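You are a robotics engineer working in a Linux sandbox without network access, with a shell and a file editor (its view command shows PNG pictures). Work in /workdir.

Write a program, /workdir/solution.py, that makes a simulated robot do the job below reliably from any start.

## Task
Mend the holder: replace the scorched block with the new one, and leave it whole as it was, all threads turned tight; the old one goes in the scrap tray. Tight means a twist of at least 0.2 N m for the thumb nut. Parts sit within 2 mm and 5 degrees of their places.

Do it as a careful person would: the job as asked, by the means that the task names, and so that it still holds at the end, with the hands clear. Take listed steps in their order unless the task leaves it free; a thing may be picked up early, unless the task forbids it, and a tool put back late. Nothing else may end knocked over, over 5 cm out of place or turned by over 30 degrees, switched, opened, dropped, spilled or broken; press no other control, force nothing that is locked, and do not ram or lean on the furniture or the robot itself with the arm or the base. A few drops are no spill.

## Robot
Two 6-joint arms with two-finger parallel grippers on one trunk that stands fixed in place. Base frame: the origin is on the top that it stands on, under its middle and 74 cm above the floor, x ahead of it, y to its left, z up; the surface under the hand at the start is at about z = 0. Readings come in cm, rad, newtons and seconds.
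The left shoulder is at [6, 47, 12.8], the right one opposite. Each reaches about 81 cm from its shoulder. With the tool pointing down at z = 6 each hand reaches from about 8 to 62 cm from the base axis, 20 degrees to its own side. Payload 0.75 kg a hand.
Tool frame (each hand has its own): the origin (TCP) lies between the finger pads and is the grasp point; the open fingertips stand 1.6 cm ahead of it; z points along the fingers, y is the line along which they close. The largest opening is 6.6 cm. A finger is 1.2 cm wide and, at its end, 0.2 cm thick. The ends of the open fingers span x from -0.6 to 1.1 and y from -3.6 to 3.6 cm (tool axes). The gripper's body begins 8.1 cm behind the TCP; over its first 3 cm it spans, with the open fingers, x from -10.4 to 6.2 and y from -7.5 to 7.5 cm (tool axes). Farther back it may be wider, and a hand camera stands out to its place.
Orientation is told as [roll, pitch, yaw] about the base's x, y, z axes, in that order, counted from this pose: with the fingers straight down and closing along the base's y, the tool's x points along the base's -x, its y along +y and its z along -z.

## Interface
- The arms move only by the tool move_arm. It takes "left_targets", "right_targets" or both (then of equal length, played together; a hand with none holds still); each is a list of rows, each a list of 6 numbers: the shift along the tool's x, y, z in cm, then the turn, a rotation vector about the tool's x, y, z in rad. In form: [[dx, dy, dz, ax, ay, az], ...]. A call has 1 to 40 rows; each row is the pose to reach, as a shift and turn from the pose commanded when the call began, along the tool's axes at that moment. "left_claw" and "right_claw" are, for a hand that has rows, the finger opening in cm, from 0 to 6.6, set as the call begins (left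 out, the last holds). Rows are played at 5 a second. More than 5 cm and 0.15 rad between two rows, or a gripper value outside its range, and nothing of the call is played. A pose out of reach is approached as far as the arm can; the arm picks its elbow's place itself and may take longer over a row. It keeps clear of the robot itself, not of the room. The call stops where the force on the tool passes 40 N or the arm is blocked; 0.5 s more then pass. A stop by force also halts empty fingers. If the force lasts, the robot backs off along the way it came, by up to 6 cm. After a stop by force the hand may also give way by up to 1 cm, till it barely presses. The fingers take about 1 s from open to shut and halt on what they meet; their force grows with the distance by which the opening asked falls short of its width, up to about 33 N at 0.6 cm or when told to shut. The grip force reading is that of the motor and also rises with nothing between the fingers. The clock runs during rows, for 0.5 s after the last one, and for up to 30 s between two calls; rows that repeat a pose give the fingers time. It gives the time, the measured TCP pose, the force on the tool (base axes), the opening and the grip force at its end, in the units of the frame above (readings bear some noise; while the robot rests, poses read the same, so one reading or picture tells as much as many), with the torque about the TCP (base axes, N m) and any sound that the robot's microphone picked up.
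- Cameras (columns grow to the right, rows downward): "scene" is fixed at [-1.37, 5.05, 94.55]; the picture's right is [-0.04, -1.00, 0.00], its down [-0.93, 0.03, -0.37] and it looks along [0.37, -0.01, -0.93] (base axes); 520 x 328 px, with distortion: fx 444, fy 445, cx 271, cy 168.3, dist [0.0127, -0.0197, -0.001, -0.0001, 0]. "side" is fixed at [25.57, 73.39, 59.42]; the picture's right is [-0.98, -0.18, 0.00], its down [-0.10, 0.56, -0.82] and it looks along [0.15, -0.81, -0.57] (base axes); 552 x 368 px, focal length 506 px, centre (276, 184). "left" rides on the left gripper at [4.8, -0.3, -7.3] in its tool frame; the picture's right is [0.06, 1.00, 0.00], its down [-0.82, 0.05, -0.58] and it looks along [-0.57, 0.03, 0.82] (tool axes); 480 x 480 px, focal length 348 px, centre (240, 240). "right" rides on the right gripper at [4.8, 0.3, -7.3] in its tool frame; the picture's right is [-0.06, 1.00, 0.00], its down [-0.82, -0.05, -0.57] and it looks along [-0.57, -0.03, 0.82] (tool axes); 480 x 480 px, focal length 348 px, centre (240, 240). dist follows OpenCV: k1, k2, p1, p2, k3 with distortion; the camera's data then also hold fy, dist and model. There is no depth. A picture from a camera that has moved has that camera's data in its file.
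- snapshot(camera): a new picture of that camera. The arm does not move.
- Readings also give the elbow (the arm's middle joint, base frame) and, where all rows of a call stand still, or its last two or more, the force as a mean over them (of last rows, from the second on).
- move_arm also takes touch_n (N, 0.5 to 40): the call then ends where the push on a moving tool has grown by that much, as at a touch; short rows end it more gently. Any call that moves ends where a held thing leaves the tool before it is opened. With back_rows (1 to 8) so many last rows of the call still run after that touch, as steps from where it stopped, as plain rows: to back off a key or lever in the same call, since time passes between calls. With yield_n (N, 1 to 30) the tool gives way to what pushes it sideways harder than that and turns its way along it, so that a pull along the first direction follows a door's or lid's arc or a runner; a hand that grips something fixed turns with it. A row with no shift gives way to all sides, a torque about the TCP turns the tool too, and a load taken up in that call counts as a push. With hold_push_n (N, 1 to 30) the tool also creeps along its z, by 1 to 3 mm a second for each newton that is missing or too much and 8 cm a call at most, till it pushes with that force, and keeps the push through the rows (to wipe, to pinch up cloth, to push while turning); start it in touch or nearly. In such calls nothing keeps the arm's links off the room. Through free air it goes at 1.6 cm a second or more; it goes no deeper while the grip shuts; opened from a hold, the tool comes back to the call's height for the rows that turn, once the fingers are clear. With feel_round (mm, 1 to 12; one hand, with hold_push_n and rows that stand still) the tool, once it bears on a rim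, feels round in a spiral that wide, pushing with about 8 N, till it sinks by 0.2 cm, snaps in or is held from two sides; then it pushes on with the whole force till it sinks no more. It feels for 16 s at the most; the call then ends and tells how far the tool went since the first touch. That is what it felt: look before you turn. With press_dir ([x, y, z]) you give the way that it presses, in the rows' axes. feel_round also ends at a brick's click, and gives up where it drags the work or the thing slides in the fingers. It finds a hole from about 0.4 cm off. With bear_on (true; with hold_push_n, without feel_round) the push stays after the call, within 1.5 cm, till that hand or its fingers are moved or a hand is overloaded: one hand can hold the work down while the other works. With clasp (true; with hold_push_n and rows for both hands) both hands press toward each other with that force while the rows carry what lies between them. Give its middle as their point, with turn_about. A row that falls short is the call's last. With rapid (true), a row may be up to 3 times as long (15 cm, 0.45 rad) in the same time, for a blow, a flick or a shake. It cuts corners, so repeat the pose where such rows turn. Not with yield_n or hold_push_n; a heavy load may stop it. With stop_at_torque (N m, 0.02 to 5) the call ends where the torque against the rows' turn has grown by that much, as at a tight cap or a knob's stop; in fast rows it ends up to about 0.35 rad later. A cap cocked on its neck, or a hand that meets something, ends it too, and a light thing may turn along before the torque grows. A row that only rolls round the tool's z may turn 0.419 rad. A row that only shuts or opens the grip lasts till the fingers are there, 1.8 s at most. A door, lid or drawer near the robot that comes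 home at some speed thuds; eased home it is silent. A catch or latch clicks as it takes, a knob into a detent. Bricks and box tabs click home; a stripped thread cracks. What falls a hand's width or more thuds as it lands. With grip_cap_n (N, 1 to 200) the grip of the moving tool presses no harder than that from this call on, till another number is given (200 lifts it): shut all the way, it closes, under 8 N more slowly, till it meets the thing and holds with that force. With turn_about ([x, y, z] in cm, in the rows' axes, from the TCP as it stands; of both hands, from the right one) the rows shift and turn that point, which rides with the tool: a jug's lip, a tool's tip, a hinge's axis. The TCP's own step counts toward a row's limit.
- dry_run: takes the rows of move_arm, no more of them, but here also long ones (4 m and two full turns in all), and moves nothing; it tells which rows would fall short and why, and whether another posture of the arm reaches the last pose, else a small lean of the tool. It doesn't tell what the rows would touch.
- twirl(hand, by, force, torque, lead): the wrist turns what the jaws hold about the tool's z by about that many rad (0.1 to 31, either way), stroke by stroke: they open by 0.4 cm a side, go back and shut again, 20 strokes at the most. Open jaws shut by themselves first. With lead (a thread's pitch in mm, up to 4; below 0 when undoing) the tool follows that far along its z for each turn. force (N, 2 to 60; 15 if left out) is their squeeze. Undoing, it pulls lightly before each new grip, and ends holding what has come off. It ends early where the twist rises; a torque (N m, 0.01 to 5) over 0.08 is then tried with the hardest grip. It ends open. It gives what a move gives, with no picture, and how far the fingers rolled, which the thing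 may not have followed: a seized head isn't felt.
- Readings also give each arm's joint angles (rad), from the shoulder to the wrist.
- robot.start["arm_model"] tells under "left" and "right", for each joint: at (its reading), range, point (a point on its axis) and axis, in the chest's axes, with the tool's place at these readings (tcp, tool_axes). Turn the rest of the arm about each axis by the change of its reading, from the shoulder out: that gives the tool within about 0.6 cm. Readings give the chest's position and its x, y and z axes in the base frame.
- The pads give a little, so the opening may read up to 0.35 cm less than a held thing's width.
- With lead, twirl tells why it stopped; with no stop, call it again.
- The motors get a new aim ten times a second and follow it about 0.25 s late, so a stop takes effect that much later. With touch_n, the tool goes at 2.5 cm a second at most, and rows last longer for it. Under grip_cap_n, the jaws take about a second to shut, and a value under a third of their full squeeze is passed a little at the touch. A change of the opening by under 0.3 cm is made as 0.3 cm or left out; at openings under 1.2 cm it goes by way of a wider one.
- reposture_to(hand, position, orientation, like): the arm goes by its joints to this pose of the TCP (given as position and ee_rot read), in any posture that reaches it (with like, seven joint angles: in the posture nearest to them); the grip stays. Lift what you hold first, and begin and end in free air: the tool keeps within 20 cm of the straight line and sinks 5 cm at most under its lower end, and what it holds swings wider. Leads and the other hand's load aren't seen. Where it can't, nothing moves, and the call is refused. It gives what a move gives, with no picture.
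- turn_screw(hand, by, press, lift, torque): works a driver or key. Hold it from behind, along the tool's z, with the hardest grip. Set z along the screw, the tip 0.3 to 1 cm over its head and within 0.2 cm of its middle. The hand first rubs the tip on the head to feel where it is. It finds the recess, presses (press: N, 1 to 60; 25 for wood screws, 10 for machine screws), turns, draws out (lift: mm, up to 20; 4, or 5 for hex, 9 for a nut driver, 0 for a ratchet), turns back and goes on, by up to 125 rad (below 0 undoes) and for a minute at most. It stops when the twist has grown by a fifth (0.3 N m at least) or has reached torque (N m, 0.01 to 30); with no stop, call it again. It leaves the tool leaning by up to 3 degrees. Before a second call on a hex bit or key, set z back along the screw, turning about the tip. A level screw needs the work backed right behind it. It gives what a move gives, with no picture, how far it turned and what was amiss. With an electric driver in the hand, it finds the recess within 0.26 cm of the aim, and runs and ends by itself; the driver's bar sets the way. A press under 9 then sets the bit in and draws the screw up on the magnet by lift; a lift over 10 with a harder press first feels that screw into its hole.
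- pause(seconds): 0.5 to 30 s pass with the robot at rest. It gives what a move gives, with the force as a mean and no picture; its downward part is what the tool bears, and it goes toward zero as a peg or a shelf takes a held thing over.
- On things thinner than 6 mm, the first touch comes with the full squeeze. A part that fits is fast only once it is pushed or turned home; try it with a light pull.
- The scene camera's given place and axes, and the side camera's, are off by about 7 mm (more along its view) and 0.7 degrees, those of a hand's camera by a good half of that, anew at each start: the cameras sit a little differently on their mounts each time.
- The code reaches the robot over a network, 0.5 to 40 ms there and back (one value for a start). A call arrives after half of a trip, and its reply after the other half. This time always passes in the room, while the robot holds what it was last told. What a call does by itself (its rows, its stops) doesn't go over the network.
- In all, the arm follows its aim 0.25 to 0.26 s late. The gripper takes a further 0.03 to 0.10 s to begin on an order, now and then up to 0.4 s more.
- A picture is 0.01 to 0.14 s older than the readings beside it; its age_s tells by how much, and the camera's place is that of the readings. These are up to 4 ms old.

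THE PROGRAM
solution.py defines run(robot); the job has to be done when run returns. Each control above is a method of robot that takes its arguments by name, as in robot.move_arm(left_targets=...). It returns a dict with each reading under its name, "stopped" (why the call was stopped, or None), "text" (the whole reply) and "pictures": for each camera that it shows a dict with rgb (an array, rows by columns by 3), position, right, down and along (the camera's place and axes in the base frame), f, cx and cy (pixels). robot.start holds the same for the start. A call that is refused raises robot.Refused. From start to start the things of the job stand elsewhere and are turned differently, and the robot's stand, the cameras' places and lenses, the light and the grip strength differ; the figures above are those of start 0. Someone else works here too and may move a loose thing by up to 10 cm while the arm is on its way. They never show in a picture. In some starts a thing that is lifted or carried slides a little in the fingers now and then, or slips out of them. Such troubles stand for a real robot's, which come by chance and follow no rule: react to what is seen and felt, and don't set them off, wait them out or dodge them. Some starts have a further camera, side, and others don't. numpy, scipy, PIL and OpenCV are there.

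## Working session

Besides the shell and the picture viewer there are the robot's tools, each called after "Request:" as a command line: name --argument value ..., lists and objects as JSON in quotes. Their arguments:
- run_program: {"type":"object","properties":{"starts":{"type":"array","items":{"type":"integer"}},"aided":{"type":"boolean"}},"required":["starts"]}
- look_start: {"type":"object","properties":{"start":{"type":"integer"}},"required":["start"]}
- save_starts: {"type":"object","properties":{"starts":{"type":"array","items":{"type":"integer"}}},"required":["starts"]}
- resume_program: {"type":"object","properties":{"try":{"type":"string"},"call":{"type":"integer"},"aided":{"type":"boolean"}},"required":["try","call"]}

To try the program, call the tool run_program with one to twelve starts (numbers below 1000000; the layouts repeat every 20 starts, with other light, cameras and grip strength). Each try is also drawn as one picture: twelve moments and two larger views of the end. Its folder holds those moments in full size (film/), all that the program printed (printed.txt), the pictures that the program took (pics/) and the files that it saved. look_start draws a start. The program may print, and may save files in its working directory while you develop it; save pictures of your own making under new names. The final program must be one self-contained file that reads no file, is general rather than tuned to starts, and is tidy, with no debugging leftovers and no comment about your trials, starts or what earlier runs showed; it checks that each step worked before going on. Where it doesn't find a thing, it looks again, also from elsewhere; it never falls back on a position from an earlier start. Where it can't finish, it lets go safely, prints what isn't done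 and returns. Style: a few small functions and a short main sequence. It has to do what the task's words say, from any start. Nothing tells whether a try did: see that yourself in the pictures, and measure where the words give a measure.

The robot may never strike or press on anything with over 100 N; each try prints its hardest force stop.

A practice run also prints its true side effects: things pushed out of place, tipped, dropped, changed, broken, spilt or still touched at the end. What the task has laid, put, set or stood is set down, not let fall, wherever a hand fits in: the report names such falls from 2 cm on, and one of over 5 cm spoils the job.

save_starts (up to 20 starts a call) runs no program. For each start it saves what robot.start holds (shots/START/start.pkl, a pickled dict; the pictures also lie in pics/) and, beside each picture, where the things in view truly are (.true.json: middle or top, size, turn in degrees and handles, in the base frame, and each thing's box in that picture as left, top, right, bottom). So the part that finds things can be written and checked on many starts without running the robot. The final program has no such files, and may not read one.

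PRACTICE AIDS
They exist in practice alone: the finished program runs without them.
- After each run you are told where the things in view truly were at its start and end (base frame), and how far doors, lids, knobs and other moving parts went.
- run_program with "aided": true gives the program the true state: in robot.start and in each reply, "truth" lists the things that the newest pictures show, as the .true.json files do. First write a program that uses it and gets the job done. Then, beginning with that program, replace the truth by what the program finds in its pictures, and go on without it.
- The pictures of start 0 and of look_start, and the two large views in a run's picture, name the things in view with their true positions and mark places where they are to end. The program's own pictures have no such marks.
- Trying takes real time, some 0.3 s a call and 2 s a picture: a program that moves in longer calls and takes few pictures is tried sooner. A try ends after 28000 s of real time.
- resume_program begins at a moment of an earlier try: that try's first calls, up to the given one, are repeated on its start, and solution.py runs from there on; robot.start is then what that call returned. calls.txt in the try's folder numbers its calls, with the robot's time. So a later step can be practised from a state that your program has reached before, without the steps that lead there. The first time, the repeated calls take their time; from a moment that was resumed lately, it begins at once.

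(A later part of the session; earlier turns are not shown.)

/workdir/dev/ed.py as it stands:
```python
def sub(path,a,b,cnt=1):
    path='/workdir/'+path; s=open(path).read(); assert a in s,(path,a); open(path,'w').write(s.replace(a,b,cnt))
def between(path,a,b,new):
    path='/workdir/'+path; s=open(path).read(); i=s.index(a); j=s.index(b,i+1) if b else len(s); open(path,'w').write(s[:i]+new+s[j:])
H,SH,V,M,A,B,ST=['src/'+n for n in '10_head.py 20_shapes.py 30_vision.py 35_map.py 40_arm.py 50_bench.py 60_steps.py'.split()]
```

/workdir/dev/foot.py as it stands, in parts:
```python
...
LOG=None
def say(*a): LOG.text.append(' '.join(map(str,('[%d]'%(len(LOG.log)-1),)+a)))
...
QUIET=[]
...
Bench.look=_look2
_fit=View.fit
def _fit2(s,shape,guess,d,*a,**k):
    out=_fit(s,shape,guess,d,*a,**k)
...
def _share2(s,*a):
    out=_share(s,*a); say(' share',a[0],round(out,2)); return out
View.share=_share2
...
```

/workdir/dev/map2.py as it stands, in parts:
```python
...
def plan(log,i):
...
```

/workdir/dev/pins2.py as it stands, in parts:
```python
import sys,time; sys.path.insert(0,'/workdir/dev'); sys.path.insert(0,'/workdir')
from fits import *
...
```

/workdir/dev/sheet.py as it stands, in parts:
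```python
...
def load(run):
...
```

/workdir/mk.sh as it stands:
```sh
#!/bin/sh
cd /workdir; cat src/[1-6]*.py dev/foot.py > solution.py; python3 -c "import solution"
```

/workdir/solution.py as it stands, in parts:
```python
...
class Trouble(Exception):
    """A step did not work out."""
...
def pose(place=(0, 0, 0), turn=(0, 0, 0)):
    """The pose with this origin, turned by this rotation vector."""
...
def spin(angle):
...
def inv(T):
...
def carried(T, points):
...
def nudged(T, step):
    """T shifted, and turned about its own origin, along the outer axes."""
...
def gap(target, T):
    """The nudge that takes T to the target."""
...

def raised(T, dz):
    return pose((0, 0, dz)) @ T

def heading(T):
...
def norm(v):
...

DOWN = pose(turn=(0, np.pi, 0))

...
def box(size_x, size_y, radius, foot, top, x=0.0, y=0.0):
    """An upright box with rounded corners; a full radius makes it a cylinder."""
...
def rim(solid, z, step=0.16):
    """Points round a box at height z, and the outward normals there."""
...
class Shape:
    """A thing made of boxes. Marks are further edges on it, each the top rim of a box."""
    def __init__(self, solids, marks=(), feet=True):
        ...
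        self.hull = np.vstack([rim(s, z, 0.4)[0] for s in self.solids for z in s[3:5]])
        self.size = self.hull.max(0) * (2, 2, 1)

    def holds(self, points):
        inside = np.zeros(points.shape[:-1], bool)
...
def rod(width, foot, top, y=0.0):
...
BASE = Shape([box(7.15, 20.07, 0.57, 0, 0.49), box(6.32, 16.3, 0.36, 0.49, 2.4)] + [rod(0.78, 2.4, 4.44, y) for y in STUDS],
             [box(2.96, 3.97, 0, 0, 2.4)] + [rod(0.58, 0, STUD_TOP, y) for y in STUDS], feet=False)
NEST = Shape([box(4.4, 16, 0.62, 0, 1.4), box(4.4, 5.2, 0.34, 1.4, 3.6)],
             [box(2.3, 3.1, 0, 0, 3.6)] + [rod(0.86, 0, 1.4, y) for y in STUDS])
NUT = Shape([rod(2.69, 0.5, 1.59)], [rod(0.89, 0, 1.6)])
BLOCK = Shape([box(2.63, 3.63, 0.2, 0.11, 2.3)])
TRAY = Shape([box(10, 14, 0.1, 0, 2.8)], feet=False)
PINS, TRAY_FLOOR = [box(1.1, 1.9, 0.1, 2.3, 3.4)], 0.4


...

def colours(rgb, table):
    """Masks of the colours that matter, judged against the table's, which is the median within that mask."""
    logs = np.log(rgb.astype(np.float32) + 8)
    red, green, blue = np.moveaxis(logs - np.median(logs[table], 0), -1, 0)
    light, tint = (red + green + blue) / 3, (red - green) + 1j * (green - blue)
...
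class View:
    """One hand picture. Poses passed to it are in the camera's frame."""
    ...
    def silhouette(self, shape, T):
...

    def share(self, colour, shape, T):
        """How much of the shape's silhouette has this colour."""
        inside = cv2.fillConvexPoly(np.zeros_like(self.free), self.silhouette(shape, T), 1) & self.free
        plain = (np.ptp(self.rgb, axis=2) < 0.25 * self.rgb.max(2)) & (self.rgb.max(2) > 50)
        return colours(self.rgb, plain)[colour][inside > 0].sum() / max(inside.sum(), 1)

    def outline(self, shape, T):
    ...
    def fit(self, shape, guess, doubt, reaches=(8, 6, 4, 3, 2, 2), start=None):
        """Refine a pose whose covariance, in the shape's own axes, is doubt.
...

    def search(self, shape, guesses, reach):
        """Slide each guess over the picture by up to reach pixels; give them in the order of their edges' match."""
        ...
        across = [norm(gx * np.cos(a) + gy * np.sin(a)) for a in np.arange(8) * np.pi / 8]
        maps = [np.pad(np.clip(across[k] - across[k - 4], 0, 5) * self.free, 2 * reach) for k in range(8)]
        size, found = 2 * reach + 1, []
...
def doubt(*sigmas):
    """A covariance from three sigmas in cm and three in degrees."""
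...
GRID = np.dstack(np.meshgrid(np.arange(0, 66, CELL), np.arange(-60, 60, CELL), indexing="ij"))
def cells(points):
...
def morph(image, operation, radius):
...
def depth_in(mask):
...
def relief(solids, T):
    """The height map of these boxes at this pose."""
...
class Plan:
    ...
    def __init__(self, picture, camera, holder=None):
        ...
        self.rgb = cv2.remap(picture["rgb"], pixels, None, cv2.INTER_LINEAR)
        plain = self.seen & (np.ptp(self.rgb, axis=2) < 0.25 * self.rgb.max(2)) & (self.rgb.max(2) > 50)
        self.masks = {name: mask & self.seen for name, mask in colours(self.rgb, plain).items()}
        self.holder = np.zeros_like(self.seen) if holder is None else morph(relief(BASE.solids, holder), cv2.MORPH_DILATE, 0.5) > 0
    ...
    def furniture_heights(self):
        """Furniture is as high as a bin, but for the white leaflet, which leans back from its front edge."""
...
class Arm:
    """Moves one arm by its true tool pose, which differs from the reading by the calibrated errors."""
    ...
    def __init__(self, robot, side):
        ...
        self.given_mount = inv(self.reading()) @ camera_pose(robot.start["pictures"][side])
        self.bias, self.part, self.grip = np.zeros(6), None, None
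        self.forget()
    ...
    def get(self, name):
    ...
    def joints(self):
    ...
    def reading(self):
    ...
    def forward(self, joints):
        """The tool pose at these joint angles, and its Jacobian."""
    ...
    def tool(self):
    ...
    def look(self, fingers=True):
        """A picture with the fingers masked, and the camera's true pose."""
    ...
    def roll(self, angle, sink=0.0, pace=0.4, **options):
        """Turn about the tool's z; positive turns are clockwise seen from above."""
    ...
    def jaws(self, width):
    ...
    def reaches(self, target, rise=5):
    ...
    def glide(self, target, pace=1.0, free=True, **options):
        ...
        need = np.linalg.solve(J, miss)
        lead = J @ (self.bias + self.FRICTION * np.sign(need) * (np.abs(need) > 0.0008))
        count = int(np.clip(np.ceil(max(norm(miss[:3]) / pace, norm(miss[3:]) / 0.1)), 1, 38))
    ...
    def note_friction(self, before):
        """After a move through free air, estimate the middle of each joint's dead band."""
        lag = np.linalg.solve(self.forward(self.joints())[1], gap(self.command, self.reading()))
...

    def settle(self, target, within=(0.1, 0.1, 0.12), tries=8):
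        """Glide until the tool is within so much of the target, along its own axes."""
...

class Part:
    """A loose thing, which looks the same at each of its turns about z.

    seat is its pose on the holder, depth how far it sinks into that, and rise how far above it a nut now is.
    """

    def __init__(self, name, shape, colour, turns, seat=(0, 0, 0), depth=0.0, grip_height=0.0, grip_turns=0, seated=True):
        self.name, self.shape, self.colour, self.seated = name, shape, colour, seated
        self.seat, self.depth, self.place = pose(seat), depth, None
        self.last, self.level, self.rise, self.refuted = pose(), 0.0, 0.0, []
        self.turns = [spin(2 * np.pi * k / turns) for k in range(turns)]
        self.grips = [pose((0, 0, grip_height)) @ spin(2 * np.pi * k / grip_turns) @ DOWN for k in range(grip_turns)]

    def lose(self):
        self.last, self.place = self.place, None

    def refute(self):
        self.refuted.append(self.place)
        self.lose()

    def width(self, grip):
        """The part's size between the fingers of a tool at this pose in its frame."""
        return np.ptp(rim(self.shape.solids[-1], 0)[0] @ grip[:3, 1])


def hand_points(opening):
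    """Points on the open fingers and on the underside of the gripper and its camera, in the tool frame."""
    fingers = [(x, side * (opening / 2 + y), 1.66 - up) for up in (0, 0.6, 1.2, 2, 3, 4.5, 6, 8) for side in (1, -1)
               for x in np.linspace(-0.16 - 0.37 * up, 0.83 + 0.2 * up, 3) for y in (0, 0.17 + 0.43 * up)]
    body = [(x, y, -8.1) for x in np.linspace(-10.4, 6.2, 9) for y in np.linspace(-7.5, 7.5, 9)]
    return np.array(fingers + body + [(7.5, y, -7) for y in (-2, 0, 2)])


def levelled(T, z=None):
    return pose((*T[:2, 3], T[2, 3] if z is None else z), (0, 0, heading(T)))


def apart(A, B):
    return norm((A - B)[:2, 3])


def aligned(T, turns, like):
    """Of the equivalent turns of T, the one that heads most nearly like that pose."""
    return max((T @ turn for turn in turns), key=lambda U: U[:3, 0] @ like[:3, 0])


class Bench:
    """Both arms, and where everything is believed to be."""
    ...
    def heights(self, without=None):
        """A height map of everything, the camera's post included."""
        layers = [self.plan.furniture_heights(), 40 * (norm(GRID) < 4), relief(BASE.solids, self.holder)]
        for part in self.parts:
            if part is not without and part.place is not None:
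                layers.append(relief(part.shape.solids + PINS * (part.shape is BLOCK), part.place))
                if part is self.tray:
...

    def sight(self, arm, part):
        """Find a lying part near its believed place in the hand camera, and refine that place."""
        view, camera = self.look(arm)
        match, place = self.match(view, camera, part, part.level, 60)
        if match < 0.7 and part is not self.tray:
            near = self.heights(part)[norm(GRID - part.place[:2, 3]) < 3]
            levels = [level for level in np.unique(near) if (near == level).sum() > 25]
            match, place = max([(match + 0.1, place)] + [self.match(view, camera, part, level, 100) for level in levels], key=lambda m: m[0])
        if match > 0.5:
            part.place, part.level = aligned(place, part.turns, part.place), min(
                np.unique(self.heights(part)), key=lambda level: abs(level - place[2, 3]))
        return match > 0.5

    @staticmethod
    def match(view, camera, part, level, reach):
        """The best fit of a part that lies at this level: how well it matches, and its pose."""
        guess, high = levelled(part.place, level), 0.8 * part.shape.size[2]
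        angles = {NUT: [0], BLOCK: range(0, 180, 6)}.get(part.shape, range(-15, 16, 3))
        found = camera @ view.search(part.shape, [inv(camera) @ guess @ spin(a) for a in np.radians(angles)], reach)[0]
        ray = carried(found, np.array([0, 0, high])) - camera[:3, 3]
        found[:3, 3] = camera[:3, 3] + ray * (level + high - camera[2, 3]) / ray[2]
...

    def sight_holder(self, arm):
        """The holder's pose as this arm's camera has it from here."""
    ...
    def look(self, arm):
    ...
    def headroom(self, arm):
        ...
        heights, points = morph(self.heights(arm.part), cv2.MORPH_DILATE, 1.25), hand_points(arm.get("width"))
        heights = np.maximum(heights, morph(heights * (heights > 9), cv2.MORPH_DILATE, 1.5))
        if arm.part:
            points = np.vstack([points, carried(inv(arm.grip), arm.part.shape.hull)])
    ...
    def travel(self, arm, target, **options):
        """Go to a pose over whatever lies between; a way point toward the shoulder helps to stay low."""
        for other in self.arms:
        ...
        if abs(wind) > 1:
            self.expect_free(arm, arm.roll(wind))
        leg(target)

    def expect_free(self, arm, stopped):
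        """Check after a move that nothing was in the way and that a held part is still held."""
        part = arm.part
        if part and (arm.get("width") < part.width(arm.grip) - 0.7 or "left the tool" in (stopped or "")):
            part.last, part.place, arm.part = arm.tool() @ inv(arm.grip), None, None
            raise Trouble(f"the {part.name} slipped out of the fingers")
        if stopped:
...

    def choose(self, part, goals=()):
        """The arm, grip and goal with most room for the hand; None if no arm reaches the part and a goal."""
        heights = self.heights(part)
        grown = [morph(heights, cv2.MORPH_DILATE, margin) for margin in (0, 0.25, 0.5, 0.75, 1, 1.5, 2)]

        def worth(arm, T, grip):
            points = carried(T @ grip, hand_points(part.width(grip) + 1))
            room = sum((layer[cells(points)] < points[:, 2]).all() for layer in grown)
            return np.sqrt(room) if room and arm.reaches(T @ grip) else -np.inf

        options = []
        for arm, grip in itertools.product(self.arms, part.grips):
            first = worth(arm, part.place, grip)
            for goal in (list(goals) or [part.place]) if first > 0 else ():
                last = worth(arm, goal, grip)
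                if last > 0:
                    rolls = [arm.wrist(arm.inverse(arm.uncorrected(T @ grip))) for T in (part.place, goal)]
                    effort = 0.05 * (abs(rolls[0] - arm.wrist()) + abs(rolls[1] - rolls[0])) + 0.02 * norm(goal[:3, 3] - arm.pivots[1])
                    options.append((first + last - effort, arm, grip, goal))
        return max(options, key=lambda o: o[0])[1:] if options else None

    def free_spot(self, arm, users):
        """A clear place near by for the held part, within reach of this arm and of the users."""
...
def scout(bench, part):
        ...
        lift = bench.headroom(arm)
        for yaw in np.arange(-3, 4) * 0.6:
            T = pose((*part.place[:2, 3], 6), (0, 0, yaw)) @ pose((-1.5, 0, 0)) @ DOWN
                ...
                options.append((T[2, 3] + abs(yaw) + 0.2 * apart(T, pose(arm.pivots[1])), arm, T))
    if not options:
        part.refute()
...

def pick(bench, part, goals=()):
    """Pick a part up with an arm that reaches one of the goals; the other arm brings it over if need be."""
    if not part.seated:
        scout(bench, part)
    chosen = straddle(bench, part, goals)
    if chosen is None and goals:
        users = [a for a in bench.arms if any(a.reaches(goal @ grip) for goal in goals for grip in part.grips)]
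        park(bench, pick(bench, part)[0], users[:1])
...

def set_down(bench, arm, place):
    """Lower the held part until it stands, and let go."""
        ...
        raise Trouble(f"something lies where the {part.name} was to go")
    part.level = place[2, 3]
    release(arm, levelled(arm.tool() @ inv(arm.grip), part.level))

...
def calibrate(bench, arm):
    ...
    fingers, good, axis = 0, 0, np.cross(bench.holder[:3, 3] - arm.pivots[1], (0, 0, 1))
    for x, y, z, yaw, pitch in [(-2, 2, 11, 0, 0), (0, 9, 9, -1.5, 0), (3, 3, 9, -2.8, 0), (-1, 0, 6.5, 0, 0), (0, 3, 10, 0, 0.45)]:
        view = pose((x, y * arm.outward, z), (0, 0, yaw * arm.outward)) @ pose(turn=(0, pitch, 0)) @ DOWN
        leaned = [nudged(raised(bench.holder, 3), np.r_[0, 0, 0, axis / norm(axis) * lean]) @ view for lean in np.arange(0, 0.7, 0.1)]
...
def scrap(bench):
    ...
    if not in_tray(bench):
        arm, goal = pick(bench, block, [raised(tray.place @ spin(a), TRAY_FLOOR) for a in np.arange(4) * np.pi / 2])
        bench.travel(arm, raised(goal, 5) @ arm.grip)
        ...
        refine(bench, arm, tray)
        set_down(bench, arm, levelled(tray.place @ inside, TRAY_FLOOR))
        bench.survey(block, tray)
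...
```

View /workdir/view/a.png

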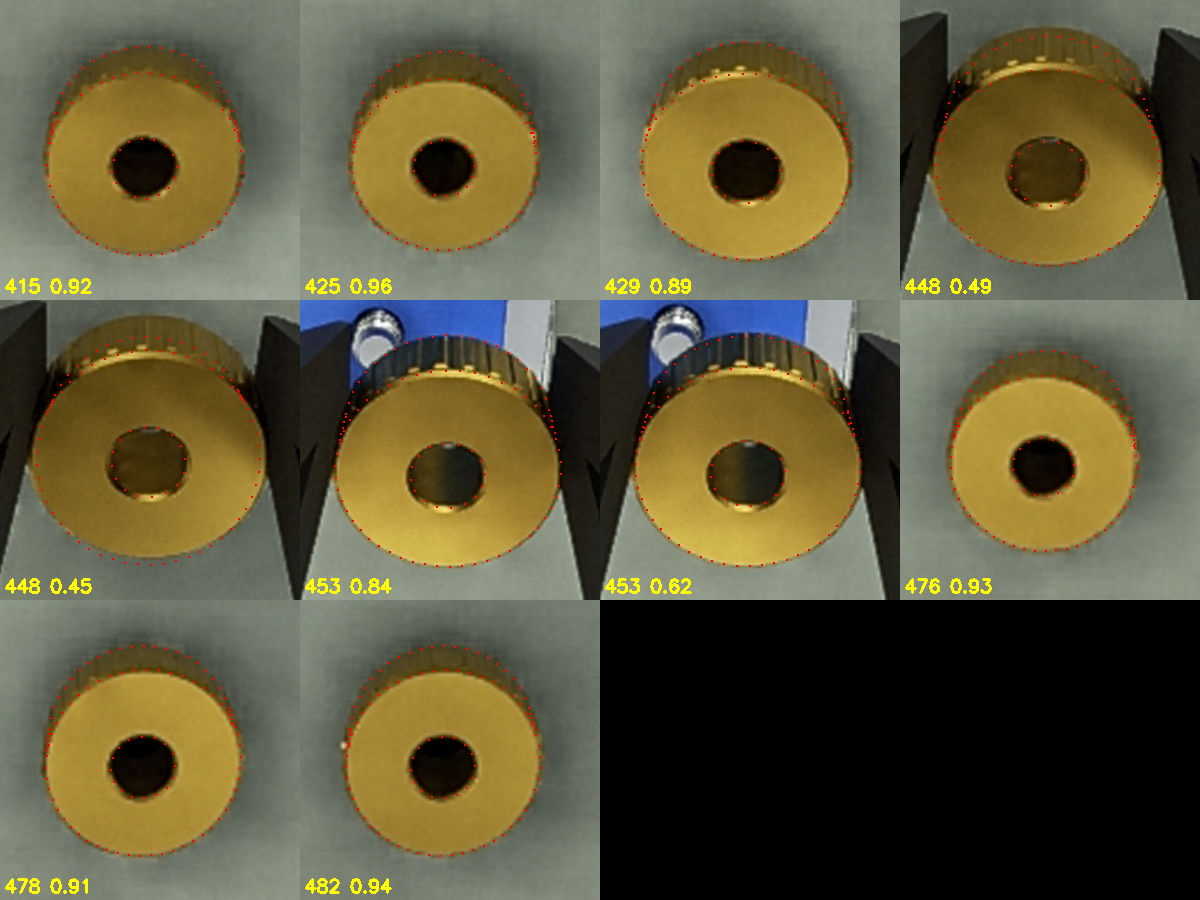

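```bash
cd /workdir && cat > dev/e1.py <<'EOF'
import sys; sys.path.insert(0,'/workdir/dev')
from ed import *
# shapes
sub(SH,'NUT = Shape([rod(2.69, 0.5, 1.59)], [rod(0.89, 0, 1.6)])','NUT = Shape([rod(1.6, 0, 0.5), rod(2.69, 0.5, 1.59)], [rod(0.89, 0, 1.6), rod(0.89, 0, -0.01)])')
sub(SH,'''TRAY = Shape([box(10, 14, 0.1, 0, 2.8)], feet=False)
PINS, TRAY_FLOOR = [box(1.1, 1.9, 0.1, 2.3, 3.4)], 0.4
''','''PINS = Shape([box(1.1, 1.9, 0.1, 2.3, 3.4)])
TRAY, TRAY_FLOOR = Shape([box(10, 14, 0.1, 0, 2.8)], feet=False), 0.4
''')
sub(SH,'''        self.size = self.hull.max(0) * (2, 2, 1)
''','''        self.size = self.hull.max(0) * (2, 2, 1)
        self.middle = np.array([0, 0, self.solids[-1][3:5].mean()])
''')
sub(H,'''def raised(T, dz):''','''def pitch(angle):
    return pose(turn=(0, angle, 0))


def raised(T, dz):''')
sub(H,'DOWN = pose(turn=(0, np.pi, 0))','DOWN = pitch(np.pi)')
# vision
sub(V,'''    def share(self, colour, shape, T):
        """How much of the shape's silhouette has this colour."""
        inside = cv2.fillConvexPoly(np.zeros_like(self.free), self.silhouette(shape, T), 1) & self.free
        plain = (np.ptp(self.rgb, axis=2) < 0.25 * self.rgb.max(2)) & (self.rgb.max(2) > 50)
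        return colours(self.rgb, plain)[colour][inside > 0].sum() / max(inside.sum(), 1)
''','''    def share(self, mask, shape, T):
        """How much of the shape's silhouette lies in this mask."""
        inside = cv2.fillConvexPoly(np.zeros_like(self.free), self.silhouette(shape, T), 1) & self.free
        return mask[inside > 0].sum() / max(inside.sum(), 1)
''')
sub(V,'''def colours(rgb, table):
    """Masks of the colours that matter, judged against the table's, which is the median within that mask."""
    logs = np.log(rgb.astype(np.float32) + 8)
''','''def colours(rgb, seen=True):
    """Masks of the colours that matter, judged against the table's, which is the median of all that is greyish."""
    logs, table = np.log(rgb.astype(np.float32) + 8), seen & (np.ptp(rgb, axis=2) < 0.25 * rgb.max(2)) & (rgb.max(2) > 50)
''')
sub(M,'''        plain = self.seen & (np.ptp(self.rgb, axis=2) < 0.25 * self.rgb.max(2)) & (self.rgb.max(2) > 50)
''','')
sub(M,'colours(self.rgb, plain)','colours(self.rgb, self.seen)')
sub(V,'''    def search(self, shape, guesses, reach):''','''    def search(self, shape, guesses, reach, within=1):''')
sub(V,'0, 5) * self.free, 2 * reach)','0, 5) * self.free * within, 2 * reach)')
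# arm
sub(A,'self.bias, self.part, self.grip = np.zeros(6), None, None','''self.bias, self.friction, self.ways = np.zeros(6), self.FRICTION, np.zeros(6)
        self.part, self.grip = None, None''')
sub(A,'self.bias + self.FRICTION * np.sign(need)','self.bias + self.friction * np.sign(need)')
between(A,'''        """After a move through free air''','''    def settle''','''        """After a move through free air, estimate each joint's dead band: its middle and, where it turned back, its width."""
        lag = np.linalg.solve(self.forward(self.joints())[1], gap(self.command, self.reading()))
        moved = self.joints() - before
        ways = np.sign(moved) * (np.abs(moved) > 0.0025)
        measured = np.clip((self.friction + (lag - self.bias) * ways) / 2, 0.3 * self.FRICTION, 1.3 * self.FRICTION)
        self.friction = np.where((ways * self.ways < 0) & (np.abs(moved).max() < 0.04), measured, self.friction)
        self.bias = np.where(ways, lag - self.friction * ways, np.clip(self.bias, lag - self.friction, lag + self.friction)).clip(-0.04, 0.04)
        self.ways = np.where(ways, ways, self.ways)

''')
# bench
between(B,'class Part:','def apart','''def hand_points(opening):
    """Points on the open fingers and on the underside of the gripper and its camera, in the tool frame."""
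    fingers = [(x, side * (opening / 2 + y), 1.66 - up) for up in (0, 0.6, 1.2, 2, 3, 4.5, 6, 8) for side in (1, -1)
               for x in np.linspace(-0.16 - 0.37 * up, 0.83 + 0.2 * up, 3) for y in (0, 0.17 + 0.43 * up)]
    body = [(x, y, -8.1) for x in np.linspace(-10.4, 6.2, 9) for y in np.linspace(-7.5, 7.5, 9)]
    return np.array(fingers + body + [(7.5, y, -7) for y in (-2, 0, 2)])


def levelled(T, z=None):
    return pose((*T[:2, 3], T[2, 3] if z is None else z), (0, 0, heading(T)))


def upright(T):
    return T[2, 2] > 0.98


def spins(count):
    return [spin(2 * np.pi * k / count) for k in range(count)]


''')
sub(B,'''class Bench:''','''class Part:
    """A loose thing, which looks the same at each of its turns about z.

    seat is its pose on the holder, depth how far it sinks into that, and rise how far above it a nut now is.
    A part that has fallen may lie any way up.
    """

    def __init__(self, name, shape, colour, turns, seat=(0, 0, 0), depth=0.0, grip_height=0.0, grip_turns=0, seated=True):
        self.name, self.shape, self.colour, self.turns = name, shape, colour, spins(turns)
        self.seat, self.depth, self.seated, self.fallen = pose(seat), depth, seated, False
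        self.place, self.last, self.level, self.rise, self.refuted = None, pose(), 0.0, 0.0, []
        self.grips = [pose((0, 0, grip_height)) @ turn @ DOWN for turn in spins(grip_turns)]

    def lose(self):
        self.last, self.place = self.place, None

    def refute(self):
        self.refuted.append(self.place)
        self.lose()

    def width(self, grip):
        """The part's size between the fingers of a tool at this pose in its frame."""
        return np.ptp(rim(self.shape.solids[-1], 0)[0] @ grip[:3, 1])

    def leaning_grips(self):
        """Grips from all round, for a part that does not stand upright."""
        grips = [pose(self.shape.middle) @ turn @ pitch(angle) @ pose((-0.3, 0, -short))
                 for turn in spins(4) for angle in np.radians(np.arange(7.5, 360, 15)) for short in (1.0, 1.6)]
        return [grip for grip in grips if not self.shape.holds(carried(grip, hand_points(self.width(grip) + 0.4))).any()]

    def resting(self, T, level):
        """The pose like T at which the part rests at this level."""
        return levelled(T, level) if upright(T) else raised(T, level - carried(T, self.shape.hull)[:, 2].min())

    def tumbles(self, count=700):
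        """Poses in which the part might lie at its place after a fall. The long nest keeps its heading."""
        spans = (0.2, 0.3, np.pi) if self.shape is NEST else (np.pi, np.pi / 2, np.pi)
        turns = Rotation.from_euler("ZXY", np.random.default_rng(0).uniform(-1, 1, (count, 3)) * spans).as_rotvec()
        place = pose(carried(self.place, self.shape.middle)) @ spin(heading(self.place @ spin(np.pi / 2)) - np.pi / 2)
        return [self.resting(place @ pose(turn=turn) @ pose(-self.shape.middle), self.level) for turn in turns]

    def match(self, view, camera, guesses, level, reach, tries=1):
        """The best fit of the part, resting at this level like one of the guesses: how well it matches, and its pose."""
        mask, top, fits = colours(view.rgb)[self.colour], self.shape.size * (0, 0, 0.8), []
        near = cv2.dilate(np.uint8(mask), np.ones((21, 21))) if tries > 1 else 1
        for found in view.search(self.shape, [inv(camera) @ self.resting(T, level) for T in guesses], reach, near)[:tries]:
            ray, guess = carried(camera @ found, top) - camera[:3, 3], self.resting(camera @ found, level)
            guess[:3, 3] += camera[:3, 3] + ray * (carried(guess, top)[2] - camera[2, 3]) / ray[2] - carried(guess, top)
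            slack = doubt(0.5, 0.5, 0.3, 0.5, 0.5, 5) if upright(guess) else doubt(0.5, 0.5, 0.5, 10, 10, 10)
            seen, _, match = view.fit(self.shape, inv(camera) @ guess, slack)
            fits.append((match * (view.share(mask, self.shape, seen) > 0.25), camera @ seen))
        return max(fits, key=lambda fit: fit[0])

    def match_tumbled(self, view, camera):
        """Like match, any way up. The pins tell a block's top; a nut's y is taken level."""
        match, T = self.match(view, camera, self.tumbles(), self.level, 50, tries=16)
        if self.shape is BLOCK:
            masks, flipped = colours(view.rgb), T @ pose(2 * BLOCK.middle) @ DOWN
            pins = masks["brass"] if self.colour == "white" else view.rgb.max(2) < 0.25 * np.median(view.rgb)
            T = max(T, flipped, key=lambda U: view.share(pins, PINS, inv(camera) @ U) + 0.02 * U[2, 2])
        return match, T @ spin(np.arctan2(T[2, 1], T[2, 0])) if self.shape is NUT else T


class Bench:''')
sub(B,'''layers = [self.plan.furniture_heights(), 40 * (norm(GRID) < 4), relief(BASE.solids, self.holder)]''','''layers = [self.plan.furniture_heights(), 40 * (norm(GRID) < 2.5), 8 * (norm(GRID) < 4.5), relief(BASE.solids, self.holder)]''')
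sub(B,'PINS * (part.shape is BLOCK)','PINS.solids * (part.shape is BLOCK)')
between(B,'    def sight(self, arm, part):','    def sight_holder','''    def sight(self, arm, part):
        """Find a lying part near its believed place in the hand camera, and refine that place."""
        view, camera = self.look(arm)
        angles = {NUT: [0], BLOCK: range(0, 180, 6)}.get(part.shape, range(-15, 16, 3)) if upright(part.place) else [0]
        guesses = [part.place @ spin(angle) for angle in np.radians(angles)]
        match, place = part.match(view, camera, guesses, part.level, 60)
        fits = [(match + 0.05, place)]
        if match < 0.7 and part is not self.tray:
            near = self.heights(part)[norm(GRID - part.place[:2, 3]) < 3]
            fits += [part.match(view, camera, guesses, level, 100) for level in np.unique(near) if (near == level).sum() > 25]
        if part is not self.tray and (part.fallen or max(fit[0] for fit in fits) < 0.7):
            fits.append(part.match_tumbled(view, camera))
        match, place = max(fits, key=lambda fit: fit[0])
        if match > 0.58:
            part.place, part.fallen = aligned(place, part.turns, part.place) if upright(place) else place, False
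            foot = carried(place, part.shape.hull)[:, 2].min()
            part.level = min(np.unique(self.heights(part)), key=lambda level: abs(level - foot))
        return match > 0.58

''')
sub(B,'''        heights = np.maximum(heights, morph(heights * (heights > 9), cv2.MORPH_DILATE, 1.5))
''','''        heights = np.maximum(heights, morph(self.plan.furniture_heights(), cv2.MORPH_DILATE, 2.75))
''')
sub(B,'''            self.expect_free(arm, arm.roll(wind))
        leg(target)
''','''            self.expect_free(arm, arm.roll(wind))
        if arm.part:
            low, high = sorted([arm.tool(), target], key=lambda T: T[2, 3])
            level = [nudged(raised(low, 0.5), gap(high, low) * (1, 1, 0, 1, 1, 1) * share) for share in np.linspace(0, 0.8, 17)]
            clear = list(itertools.takewhile(lambda T: lift([T]) < 0.3, level))[:-2]
            if clear and apart(clear[-1], low) > 5:
                leg(clear[-1])
        leg(target)
''')
sub(B,'''        """Go to a pose over whatever lies between; a way point toward the shoulder helps to stay low."""''','''        """Go to a pose over whatever lies between. Way points keep the hand, and above all a held part, low."""''')
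sub(B,'part.last, part.place, arm.part = arm.tool() @ inv(arm.grip), None, None','part.last, part.place, part.fallen, arm.part = arm.tool() @ inv(arm.grip), None, True, None')
between(B,'    def choose(self','''        options = []
        for arm, grip''','''    def choose(self, part, goals=()):
        """The arm, grip and goal with most room for the hand; None if no arm reaches the part and a goal."""
        heights, place = self.heights(part), part.place if part.seated else part.resting(part.place, part.level)
        grown = [morph(heights, cv2.MORPH_DILATE, margin) + 0.1 for margin in (0, 0.25, 0.5, 0.75, 1, 1.5, 2)]

        def worth(arm, T, grip):
            if (T @ grip)[2, 2] > -0.75:
                return -np.inf
            points = carried(T @ grip, hand_points(part.width(grip) + 1))
            room = sum((layer[cells(points)] < points[:, 2]).all() for layer in grown)
            return np.sqrt(room) if room and arm.reaches(T @ grip) else -np.inf

''')
sub(B,'''itertools.product(self.arms, part.grips):
            first = worth(arm, part.place, grip)
            for goal in (list(goals) or [part.place]) if first > 0 else ():''','''itertools.product(self.arms, part.grips if upright(place) else part.leaning_grips()):
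            first = worth(arm, place, grip)
            for goal in (list(goals) or [place]) if first > 0 else ():''')
sub(B,'for T in (part.place, goal)]','for T in (place, goal)]')
sub(B,'options.append((first + last - effort, arm','options.append((first + last - effort - 0.3 * (place @ grip)[2, 3], arm')
between(B,'    def free_spot',None,'''    def room(self, part):
        """For each place on the table, how far the nearest other thing is."""
        room = depth_in((self.heights(part) == 0) & self.plan.seen)
        for place in self.taboo:
            room = np.minimum(room, norm(GRID - place[:2, 3]) - 2)
        return room

    def free_spot(self, arm, users):
        """A clear place near by for the held part, within reach of this arm and of the users."""
        part, here = arm.part, arm.part.resting(arm.tool() @ inv(arm.grip), 0)
        spots = GRID[::4, ::4].reshape(-1, 2)
        clear = self.room(part)[cells(spots[:, None] + carried(here, part.shape.hull)[:, :2] - here[:2, 3])].min(1)
        cost = norm(spots - here[:2, 3]) - 6 * np.minimum(clear, 4.5) + 2 * np.maximum(0, 18 - norm(spots))
        for user in {arm, *users}:
            cost += 3 * np.maximum(0, norm(spots - user.pivots[1, :2]) - 53)
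        for k in np.argsort(np.where(clear > 1.5, cost, np.inf))[:60]:
            T = pose((*spots[k] - here[:2, 3], 0)) @ here
            if arm.reaches(T @ arm.grip) and all(any(u.reaches(T @ g) for g in part.grips) for u in users):
                return T
        raise Trouble(f"there is no free place for the {part.name}")

    def turning_spots(self, part):
        """Roomy places, with y toward a shoulder, so that the hand can lean to either side there."""
        room, spots = np.minimum(self.room(part), 16) - 0.5 * np.maximum(0, np.abs(GRID[..., 1]) - 28), []
        for arm, distance in itertools.product(self.arms, (30, 37, 44)):
            away = GRID - arm.pivots[1, :2]
            best = np.unravel_index(np.argmax(room - np.abs(norm(away) - distance)), room.shape)
            spots.append(pose((*GRID[best], 0), (0, 0, np.arctan2(*away[best][::-1]) + np.pi / 2)))
        return spots
''')
# steps
between(ST,'''        for yaw in np.arange(-3, 4) * 0.6:''','''    if not options:''','''        for yaw, ahead in itertools.product(np.arange(-3, 4) * 0.6, (-1.5, 1.5)):
            T = pose((*part.place[:2, 3], 6), (0, 0, yaw)) @ pose((ahead, 0, 0)) @ DOWN
            T = raised(T, lift([T]) + 3)
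            if arm.reaches(T, 0):
                turned = abs(yaw - 1.2 * np.sin(2 * len(part.refuted)))
                options.append((T[2, 3] + turned + ahead + 0.2 * apart(T, pose(arm.pivots[1])), arm, T))
''')
sub(ST,'''    if not part.seated:
        scout(bench, part)
    chosen = straddle(bench, part, goals)
''','''    if not part.seated:
        scout(bench, part)
        stand_up(bench, part)
    chosen = straddle(bench, part, goals)
''')
sub(ST,'''def pick(bench, part, goals=()):''','''def stand_up(bench, part):
    """Put a toppled part back on its foot. The hand leans one way to take it and the other way to set it down,
    which gives most of a quarter turn; where there is no room for that, the part is first laid elsewhere."""
    for _ in range(4):
        if upright(part.place):
            return
        for tilt in np.radians([0, 15, 90, 105]):
            goals = [part.resting(spot @ pitch(angle) @ turn, 0) for spot in bench.turning_spots(part)
                     for angle in {tilt, -tilt} for turn in spins(4)]
            chosen = straddle(bench, part, [T for T in goals if carried(T, part.shape.hull)[:, 2].max() < 6])
            if chosen:
                break
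        else:
            raise Trouble(f"there is no room to take the toppled {part.name}")
        lift(bench, chosen[0], part, grasp(chosen[0], part), 1.5)
        set_down(bench, *chosen)
        part.fallen = True
        scout(bench, part)
    raise Trouble(f"the {part.name} does not stay upright")


def pick(bench, part, goals=()):''')
sub(ST,'def set_down(bench, arm, place):','def set_down(bench, arm, place, level=0.0):')
sub(ST,'''    part.level = place[2, 3]
    release(arm, levelled(arm.tool() @ inv(arm.grip), part.level))''','''    part.level = level
    release(arm, part.resting(arm.tool() @ inv(arm.grip), level))''')
sub(ST,'levelled(tray.place @ inside, TRAY_FLOOR))','levelled(tray.place @ inside, TRAY_FLOOR), TRAY_FLOOR)')
sub(ST,'[raised(tray.place @ spin(a), TRAY_FLOOR) for a in np.arange(4) * np.pi / 2]','[raised(tray.place @ turn, TRAY_FLOOR) for turn in spins(4)]')
sub(ST,'for x, y, z, yaw, pitch in','for x, y, z, yaw, tilt in')
sub(ST,'@ pose(turn=(0, pitch, 0)) @ DOWN','@ pitch(tilt) @ DOWN')
sub('dev/foot.py',"say(' share',a[0],round(out,2)); return out","(QUIET or say(' share',round(out,2))); return out")
sub('dev/foot.py',"_fit=View.fit\n","""_mt=Part.match_tumbled
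def _mt2(s,*a):
    QUIET.append(1); t=time.process_time()
    try: out=_mt(s,*a)
    finally: QUIET.pop()
    say(' tumbled',round(out[0],2),out[1][:3,3],'z',out[1][:3,2],'cpu',round(time.process_time()-t,1)); return out
Part.match_tumbled=_mt2
_fit=View.fit
""")
EOF
python dev/e1.py && ./mk.sh && python -c "import solution" && cat > dev/lean.py <<'EOF'
import sys,pickle; sys.path.insert(0,'/workdir'); sys.path.insert(0,'/workdir/dev')
from solution import *
from sheet import load
class R: start=load('20:55')[0][2]
arm=Arm(R,'left')
for d in 20,25,30,37,44,50,55:
    row=''
    for h in range(0,180,15):
        spot=pose((6+d*.7,47-d*.7,1.3),(0,0,-np.pi/4+np.pi/2+np.radians(h)))
        row+=' '+''.join('#' if any(arm.reaches(spot@pitch(np.radians(a))@t@DOWN) for t in [spin(k*np.pi)]) else '.' for k in (0,1) for a in (-37.5,37.5))
    print(d,row)
EOF
python dev/lean.py
```

```text
20  #### #### #### #.#. ..#. ..#. ..#. ..#. ..#. #.#. #### ####
25  #### #### #### #### #.#. ..#. ..#. ..#. #.#. #### #### ####
30  #### #### #### #### #### ..#. ..#. ..#. #### #### #### ####
37  #### #### #### #### #### ..#. ..#. ..#. #### #### #### ####
44  #### #### #### #### #### ..#. ..#. ..#. #### #### #### ####
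50  #### #### #### #### .#.# .#.# .... .#.# .#.# #### #### ####
55  #### #### .#.# .#.# .#.# .#.# .... .#.# .#.# .#.# .#.# ####
```

```bash
cd /workdir && cat > dev/drop.py <<'EOF'

# ======== development only: let each part fall once, tilted
RNG=None; DROPPED=set()
def _drop(bench,arm):
    global RNG
    RNG=RNG or np.random.default_rng(int(abs(LOG.start['left_position'][0]*100+LOG.start['right_position'][1]*1e4)))
    part=arm.part; DROPPED.add(part); place=bench.free_spot(arm,()); lift=bench.headroom(arm)
    for _ in range(200):
        a=RNG.uniform(0,2*np.pi); axis=np.array([np.cos(a),np.sin(a),0])
        if part.shape is NEST: axis=place[:3,1]*RNG.choice([-1,1])
        T=nudged(raised(place@arm.grip,1),np.r_[0,0,0,axis*RNG.uniform(0.8,1.35)]); T=raised(T,lift([T]))
        if arm.reaches(T,2) and T[2,3]<8: break
    bench.travel(arm,T); arm.jaws(6.6); say('DROP from',T[:3,3]); bench.expect_free(arm,None) if arm.get('width')<0 else None
    part.last,part.place,part.fallen,arm.part=arm.tool()@inv(arm.grip),None,True,None
    raise Trouble('dropped the '+part.name)
_sd=set_down
def set_down(bench,arm,*a):
    if arm.part not in DROPPED: _drop(bench,arm)
    return _sd(bench,arm,*a)
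_ins=insert
def insert(bench,arm,*a):
    if arm.part not in DROPPED: _drop(bench,arm)
    return _ins(bench,arm,*a)
_sight=Bench.sight
def _sight2(s,arm,part):
    ok=_sight(s,arm,part)
    if ok and not upright(part.place) or not ok:
        T=[t for t in LOG.log[-1][2].get('truth',[]) if 'centre' in t and np.hypot(*(np.array(t['centre'][:2])-part.place[:2,3]))<4]
        say('  mine',carried(part.place,part.shape.middle),round(np.degrees(np.arccos(part.place[2,2]))),[(t['centre'],t['tilt']) for t in T])
    return ok
Bench.sight=_sight2
EOF
cat mk.sh; cat src/[1-6]*.py dev/foot.py dev/drop.py > solution.py && python -c "import solution"
```

```text
#!/bin/sh
cd /workdir; cat src/[1-6]*.py dev/foot.py > solution.py; python3 -c "import solution"
```

Request:
run_program --starts '[55,57,59,43]' --aided true

```text
start 55: the program ran to its end; ended at 529 s after 343 calls; force stops 1, the hardest at 49 N; side effects: none; picture: runs/021_start55/film.png
truly, at the start (base frame, cm): block middle [32.8, 9.7, 1.7], turned -67.0 degrees; connector nest middle [24.5, 10.0, 4.2], turned -90.0 degrees; thumb nut middle [24.5, 16.4, 4.6], turned -90.0 degrees; thumb nut middle [24.5, 3.6, 4.6], turned -90.0 degrees; scorched block middle [24.5, 10.0, 3.1], turned -90.0 degrees; scrap tray top [21.7, -12.0, 0.4], turned -57.0 degrees; test holder leaflet middle [52.9, 17.8, 13.3], turned -89.0 degrees; scrap tray middle [21.7, -12.0, 1.4], turned -57.0 degrees
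truly, at the end (base frame, cm): block middle [32.8, 9.7, 1.7], turned -67.0 degrees; connector nest middle [13.1, 12.4, 2.2], turned -90.0 degrees; thumb nut middle [24.0, 24.9, 0.8], turned 72.0 degrees; thumb nut middle [44.8, -14.4, 1.4], turned -79.0 degrees; scorched block middle [40.9, 18.0, 1.3], turned -164.0 degrees; scrap tray top [21.7, -12.0, 0.4], turned -57.0 degrees; parts bin middle [32.0, -47.0, 5.0], turned -92.0 degrees; parts bin middle [32.0, 66.0, 5.0], turned -88.0 degrees; harness clip middle [58.9, -44.6, 1.2], turned -20.0 degrees; test holder leaflet middle [52.9, 17.8, 13.3], turned -89.0 degrees; scrap tray middle [21.7, -12.0, 1.4], turned -57.0 degrees; parts bin middle [61.0, -47.0, 5.0], turned -88.0 degrees; harness clip middle [61.1, -49.8, 1.2], turned 10.0 degrees
[105] Trouble: dropped the thumb nut
[172] Trouble: dropped the thumb nut
[201] Trouble: dropped the nest
[225] Trouble: dropped the scorched block
[243] Trouble: the fingers missed the scorched block
[266] Trouble: the fingers missed the scorched block
[279] Trouble: the scorched block is not where it was
[297] Trouble: the fingers missed the scorched block
[316] Trouble: the hand met something on its way
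[335] Trouble: the hand met something on its way
Not done: scrap the scorched block; fit the new block; fit the nest; screw the thumb nuts on tight; check the result

start 57: the program ran to its end; ended at 908 s after 624 calls; force stops 0; side effects: none; picture: runs/021_start57/film.png
truly, at the start (base frame, cm): block middle [18.5, 2.8, 1.7], turned -38.0 degrees; connector nest middle [24.5, 10.0, 4.2], turned -90.0 degrees; thumb nut middle [24.5, 16.4, 4.6], turned -90.0 degrees; thumb nut middle [24.5, 3.6, 4.6], turned -90.0 degrees; scorched block middle [24.5, 10.0, 3.1], turned -90.0 degrees; scrap tray top [27.2, -10.9, 0.4], turned -76.0 degrees; scrap tray middle [27.2, -10.9, 1.4], turned -76.0 degrees; test holder leaflet middle [53.1, 14.6, 13.3], turned -100.0 degrees; parts bin middle [32.0, 66.0, 5.0], turned -88.0 degrees
truly, at the end (base frame, cm): block middle [24.5, 10.0, 3.1], turned -90.0 degrees; connector nest middle [24.5, 9.9, 4.2], turned -90.0 degrees; thumb nut middle [24.5, 16.4, 4.6], turned 56.0 degrees; thumb nut middle [24.5, 3.6, 4.6], turned -66.0 degrees; scorched block middle [26.2, -11.0, 2.1], turned -166.0 degrees; scrap tray top [27.2, -10.9, 0.4], turned -76.0 degrees; parts bin middle [32.0, -47.0, 5.0], turned -92.0 degrees; parts bin middle [32.0, 66.0, 5.0], turned -88.0 degrees; harness clip middle [58.9, -44.6, 1.2], turned -20.0 degrees; scrap tray middle [27.2, -10.9, 1.4], turned -76.0 degrees; parts bin middle [61.0, -47.0, 5.0], turned -88.0 degrees; harness clip middle [61.1, -49.8, 1.2], turned 10.0 degrees
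[110] Trouble: dropped the thumb nut
[178] Trouble: dropped the thumb nut
[207] Trouble: dropped the nest
[229] Trouble: dropped the scorched block
[307] Trouble: dropped the new block
The holder is mended.

start 59: the program ran to its end; ended at 471 s after 313 calls; force stops 0; side effects: none; picture: runs/021_start59/film.png
truly, at the start (base frame, cm): block middle [12.6, 3.3, 1.7], turned 36.0 degrees; connector nest middle [24.5, 0.0, 4.2], turned -90.0 degrees; thumb nut middle [24.5, 6.4, 4.6], turned -90.0 degrees; thumb nut middle [24.5, -6.4, 4.6], turned -90.0 degrees; scorched block middle [24.5, 0.0, 3.1], turned -90.0 degrees; scrap tray top [22.0, -24.1, 0.4], turned -97.0 degrees; scrap tray middle [22.0, -24.1, 1.4], turned -97.0 degrees; test holder leaflet middle [55.0, 10.5, 13.3], turned -75.0 degrees
truly, at the end (base frame, cm): block middle [5.5, 5.8, 1.8], turned -34.0 degrees; connector nest middle [38.2, -1.3, 1.8], turned -90.0 degrees; thumb nut middle [18.4, 11.5, 0.8], turned 139.0 degrees; thumb nut middle [42.0, -8.2, 0.8], turned -136.0 degrees; scorched block middle [22.5, -24.0, 2.1], turned -97.0 degrees; scrap tray top [22.0, -24.1, 0.4], turned -97.0 degrees; parts bin middle [32.0, 56.0, 5.0], turned -88.0 degrees; parts bin middle [32.0, -57.0, 5.0], turned -92.0 degrees; scrap tray middle [22.0, -24.1, 1.4], turned -97.0 degrees; harness clip middle [58.9, -54.6, 1.2], turned -20.0 degrees; parts bin middle [61.0, -57.0, 5.0], turned -88.0 degrees
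[105] Trouble: the thumb nut slipped out of the fingers
[187] Trouble: dropped the thumb nut
[220] Trouble: dropped the nest
[247] Trouble: dropped the scorched block
[303] Trouble: dropped the new block
[308] Trouble: the new block is out of reach
[309] Trouble: the new block is out of reach
[310] Trouble: the new block is out of reach
[311] Trouble: the new block is out of reach
[312] Trouble: the new block is out of reach
[313] Trouble: the new block is out of reach
Not done: fit the new block; fit the nest; screw the thumb nuts on tight; check the result

start 43: the program ran to its end; ended at 548 s after 378 calls; force stops 0; side effects: none; picture: runs/021_start43/film.png
truly, at the start (base frame, cm): block middle [39.1, 8.4, 1.7], turned -36.0 degrees; connector nest middle [29.5, 15.0, 4.2], turned -90.0 degrees; thumb nut middle [29.5, 21.4, 4.6], turned -90.0 degrees; thumb nut middle [29.5, 8.6, 4.6], turned -90.0 degrees; scorched block middle [29.5, 15.0, 3.1], turned -90.0 degrees; scrap tray top [25.3, -6.9, 0.4], turned -70.0 degrees; scrap tray middle [25.3, -6.9, 1.4], turned -70.0 degrees; test holder leaflet middle [59.1, 2.6, 13.3], turned -79.0 degrees; parts bin middle [37.0, 71.0, 5.0], turned -88.0 degrees; parts bin middle [37.0, -42.0, 5.0], turned -92.0 degrees
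truly, at the end (base frame, cm): block middle [39.1, 8.4, 1.7], turned -36.0 degrees; connector nest middle [20.3, 15.6, 1.8], turned -87.0 degrees; thumb nut middle [24.0, 17.4, 0.8], turned -77.0 degrees; thumb nut middle [14.8, 0.4, 1.4], turned 155.0 degrees; scorched block middle [14.6, -10.3, 1.3], turned 19.0 degrees; scrap tray top [25.3, -6.9, 0.4], turned -70.0 degrees; parts bin middle [37.0, -42.0, 5.0], turned -92.0 degrees; parts bin middle [37.0, 71.0, 5.0], turned -88.0 degrees
[117] Trouble: dropped the thumb nut
[200] Trouble: dropped the thumb nut
[230] Trouble: dropped the nest
[259] Trouble: the hand met something on its way
[262] While setting down: the hand met something on its way
[264] While setting down: the hand met something on its way
[265] While setting down: the hand met something on its way
[283] Trouble: the fingers missed the scorched block
[300] Trouble: the fingers missed the scorched block
[317] Trouble: the fingers missed the scorched block
[336] Trouble: the fingers missed the scorched block
[353] Trouble: the fingers missed the scorched block
[372] Trouble: the fingers missed the scorched block
Not done: scrap the scorched block; fit the new block; fit the nest; screw the thumb nuts on tight; check the result
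```

```bash
cd /workdir && for s in 55 43; do echo == $s; grep -E "tumbled|mine|TROUBLE|DROP|stand_up|STOP|held" runs/021_start$s/trace.txt | awk '{n=substr($1,2)+0} n>200&&n<340' | cut -c1-150 | head -42; done; python dev/calls.py 21:55 312 316 | cut -c1-220; python dev/calls.py 21:43 257 262 | cut -c1-240
```

```text
== 55
[201] DROP from [12.88 13.    4.58]
[201] TROUBLE dropped the nest
[222] held 0.94 [ 0.07 -0.01  2.95] [-0.4  0.2]
[225] DROP from [34.   18.95  7.49]
[225] TROUBLE dropped the scorched block
[232]  tumbled 0.74 [40.59 19.99  2.7 ] z [-0.08  0.09 -0.99] cpu 2.4
[232] > stand_up scorched block
[234] > stand_up scorched block
[243] TROUBLE the fingers missed the scorched block
[254] > stand_up scorched block
[256] > stand_up scorched block
[266] TROUBLE the fingers missed the scorched block
[277]  tumbled 0.72 [41.81 18.13  2.28] z [-0.4   0.89 -0.2 ] cpu 2.5
[277]   mine [41.33 19.21  2.04] 102 [([40.6, 18.9, 1.3], 90)]
[277] > stand_up scorched block
[279]  tumbled 0.0 [40.2  18.77  3.14] z [ 0.16  0.44 -0.88] cpu 2.5
[279]   mine [41.33 19.21  2.04] 102 [([40.6, 18.9, 1.3], 90)]
[279] TROUBLE the scorched block is not where it was
[286] > stand_up scorched block
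[288] > stand_up scorched block
[297] TROUBLE the fingers missed the scorched block
[308] > stand_up scorched block
[310] > stand_up scorched block
[315]  tumbled 0.79 [41.4  17.08  2.12] z [-0.35  0.94  0.01] cpu 2.5
[315]   mine [40.98 18.21  2.13] 90 [([40.7, 18.1, 1.3], 90)]
[316] TROUBLE the hand met something on its way
[324]   mine [40.38 18.07  2.58] 92 [([40.7, 18.1, 1.3], 90)]
[324] > stand_up scorched block
[328]   mine [40.94 18.31  2.72] 92 [([40.7, 18.1, 1.3], 90)]
[330]   mine [40.86 18.24  2.53] 94 [([40.7, 18.1, 1.3], 90)]
[335] TROUBLE the hand met something on its way
[336] STOP row 2 (left hand): the force on the tool passed its limit at 49 N (the readings are from after the stop)
== 43
[224] held 0.67 [ 0.   -0.01  3.39] [-0.  0.]
[230] DROP from [17.   14.    5.02]
[230] TROUBLE dropped the nest
[253] held 0.94 [ 0.04 -0.02  3.01] [-0.6  0.5]
[257] held 0.98 [0.05 0.   2.98] [-0.4  0.3]
[259] TROUBLE the hand met something on its way
[262] TROUBLE the hand met something on its way
[264] TROUBLE the hand met something on its way
[265] TROUBLE the hand met something on its way
[276] > stand_up scorched block
[283] TROUBLE the fingers missed the scorched block
[293] > stand_up scorched block
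[300] TROUBLE the fingers missed the scorched block
[309] > stand_up scorched block
[317] TROUBLE the fingers missed the scorched block
[329] > stand_up scorched block
[336] TROUBLE the fingers missed the scorched block
312 l 2 [ 1.33  0.54  2.84 -0.   -0.   -0.05] {'claw': 6.6} P [40.9, 17.59, 8.2] j6 -2.063 F [-1.5, 1.6, 0.4] Tz -0.03 w 6.58 
313 snap left
314 l 1 [-0.48 -0.02  2.66 -0.    0.   -0.01] {'claw': 3.83} P [41.08, 17.42, 5.91] j6 -2.044 F [1.1, 0.7, 1.0] Tz 0.01 w 3.79 
315 snap left
316 l 23 [ 0.41 -1.85  1.17 -1.2   1.32  1.25] {'touch_n': 12} P [40.87, 18.0, 5.1] j6 -1.452 F [2.0, -2.6, -1.1] Tz 0.05 w 3.79 
257 snap left
258 l 3 [ 6.84 -1.17 -0.63 -0.33  0.15  0.01]  P [22.12, -0.83, 8.61] j6 0.138 F [0.9, -4.7, -1.4] Tz -0.03 w 2.5 
259 l 6 [15.55 -5.35  0.91 -0.72  0.26  0.  ]  P [14.46, 9.32, 8.6] j6 0.501 F [-0.2, -3.3, -1.8] Tz -0.03 w 2.5 
260 l 4 [ 3.19  7.88 -5.27 -0.    0.01 -0.  ]  P [14.45, 9.82, 18.41] j6 0.337 F [0.2, -0.9, -2.1] Tz -0.01 w 2.5 
261 l 3 [ 2.4  -6.3   1.12  0.   -0.01  0.  ]  P [12.28, 10.81, 16.27] j6 0.433 F [-0.9, -3.7, -1.0] Tz 0.0 w 2.5 
262 l 4 [-3.27 -8.16  5.42  0.   -0.01  0.  ]  P [12.31, 10.9, 16.03] j6 0.44 F [-0.1, -2.9, -0.2] Tz 0.03 w 2.5 
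```

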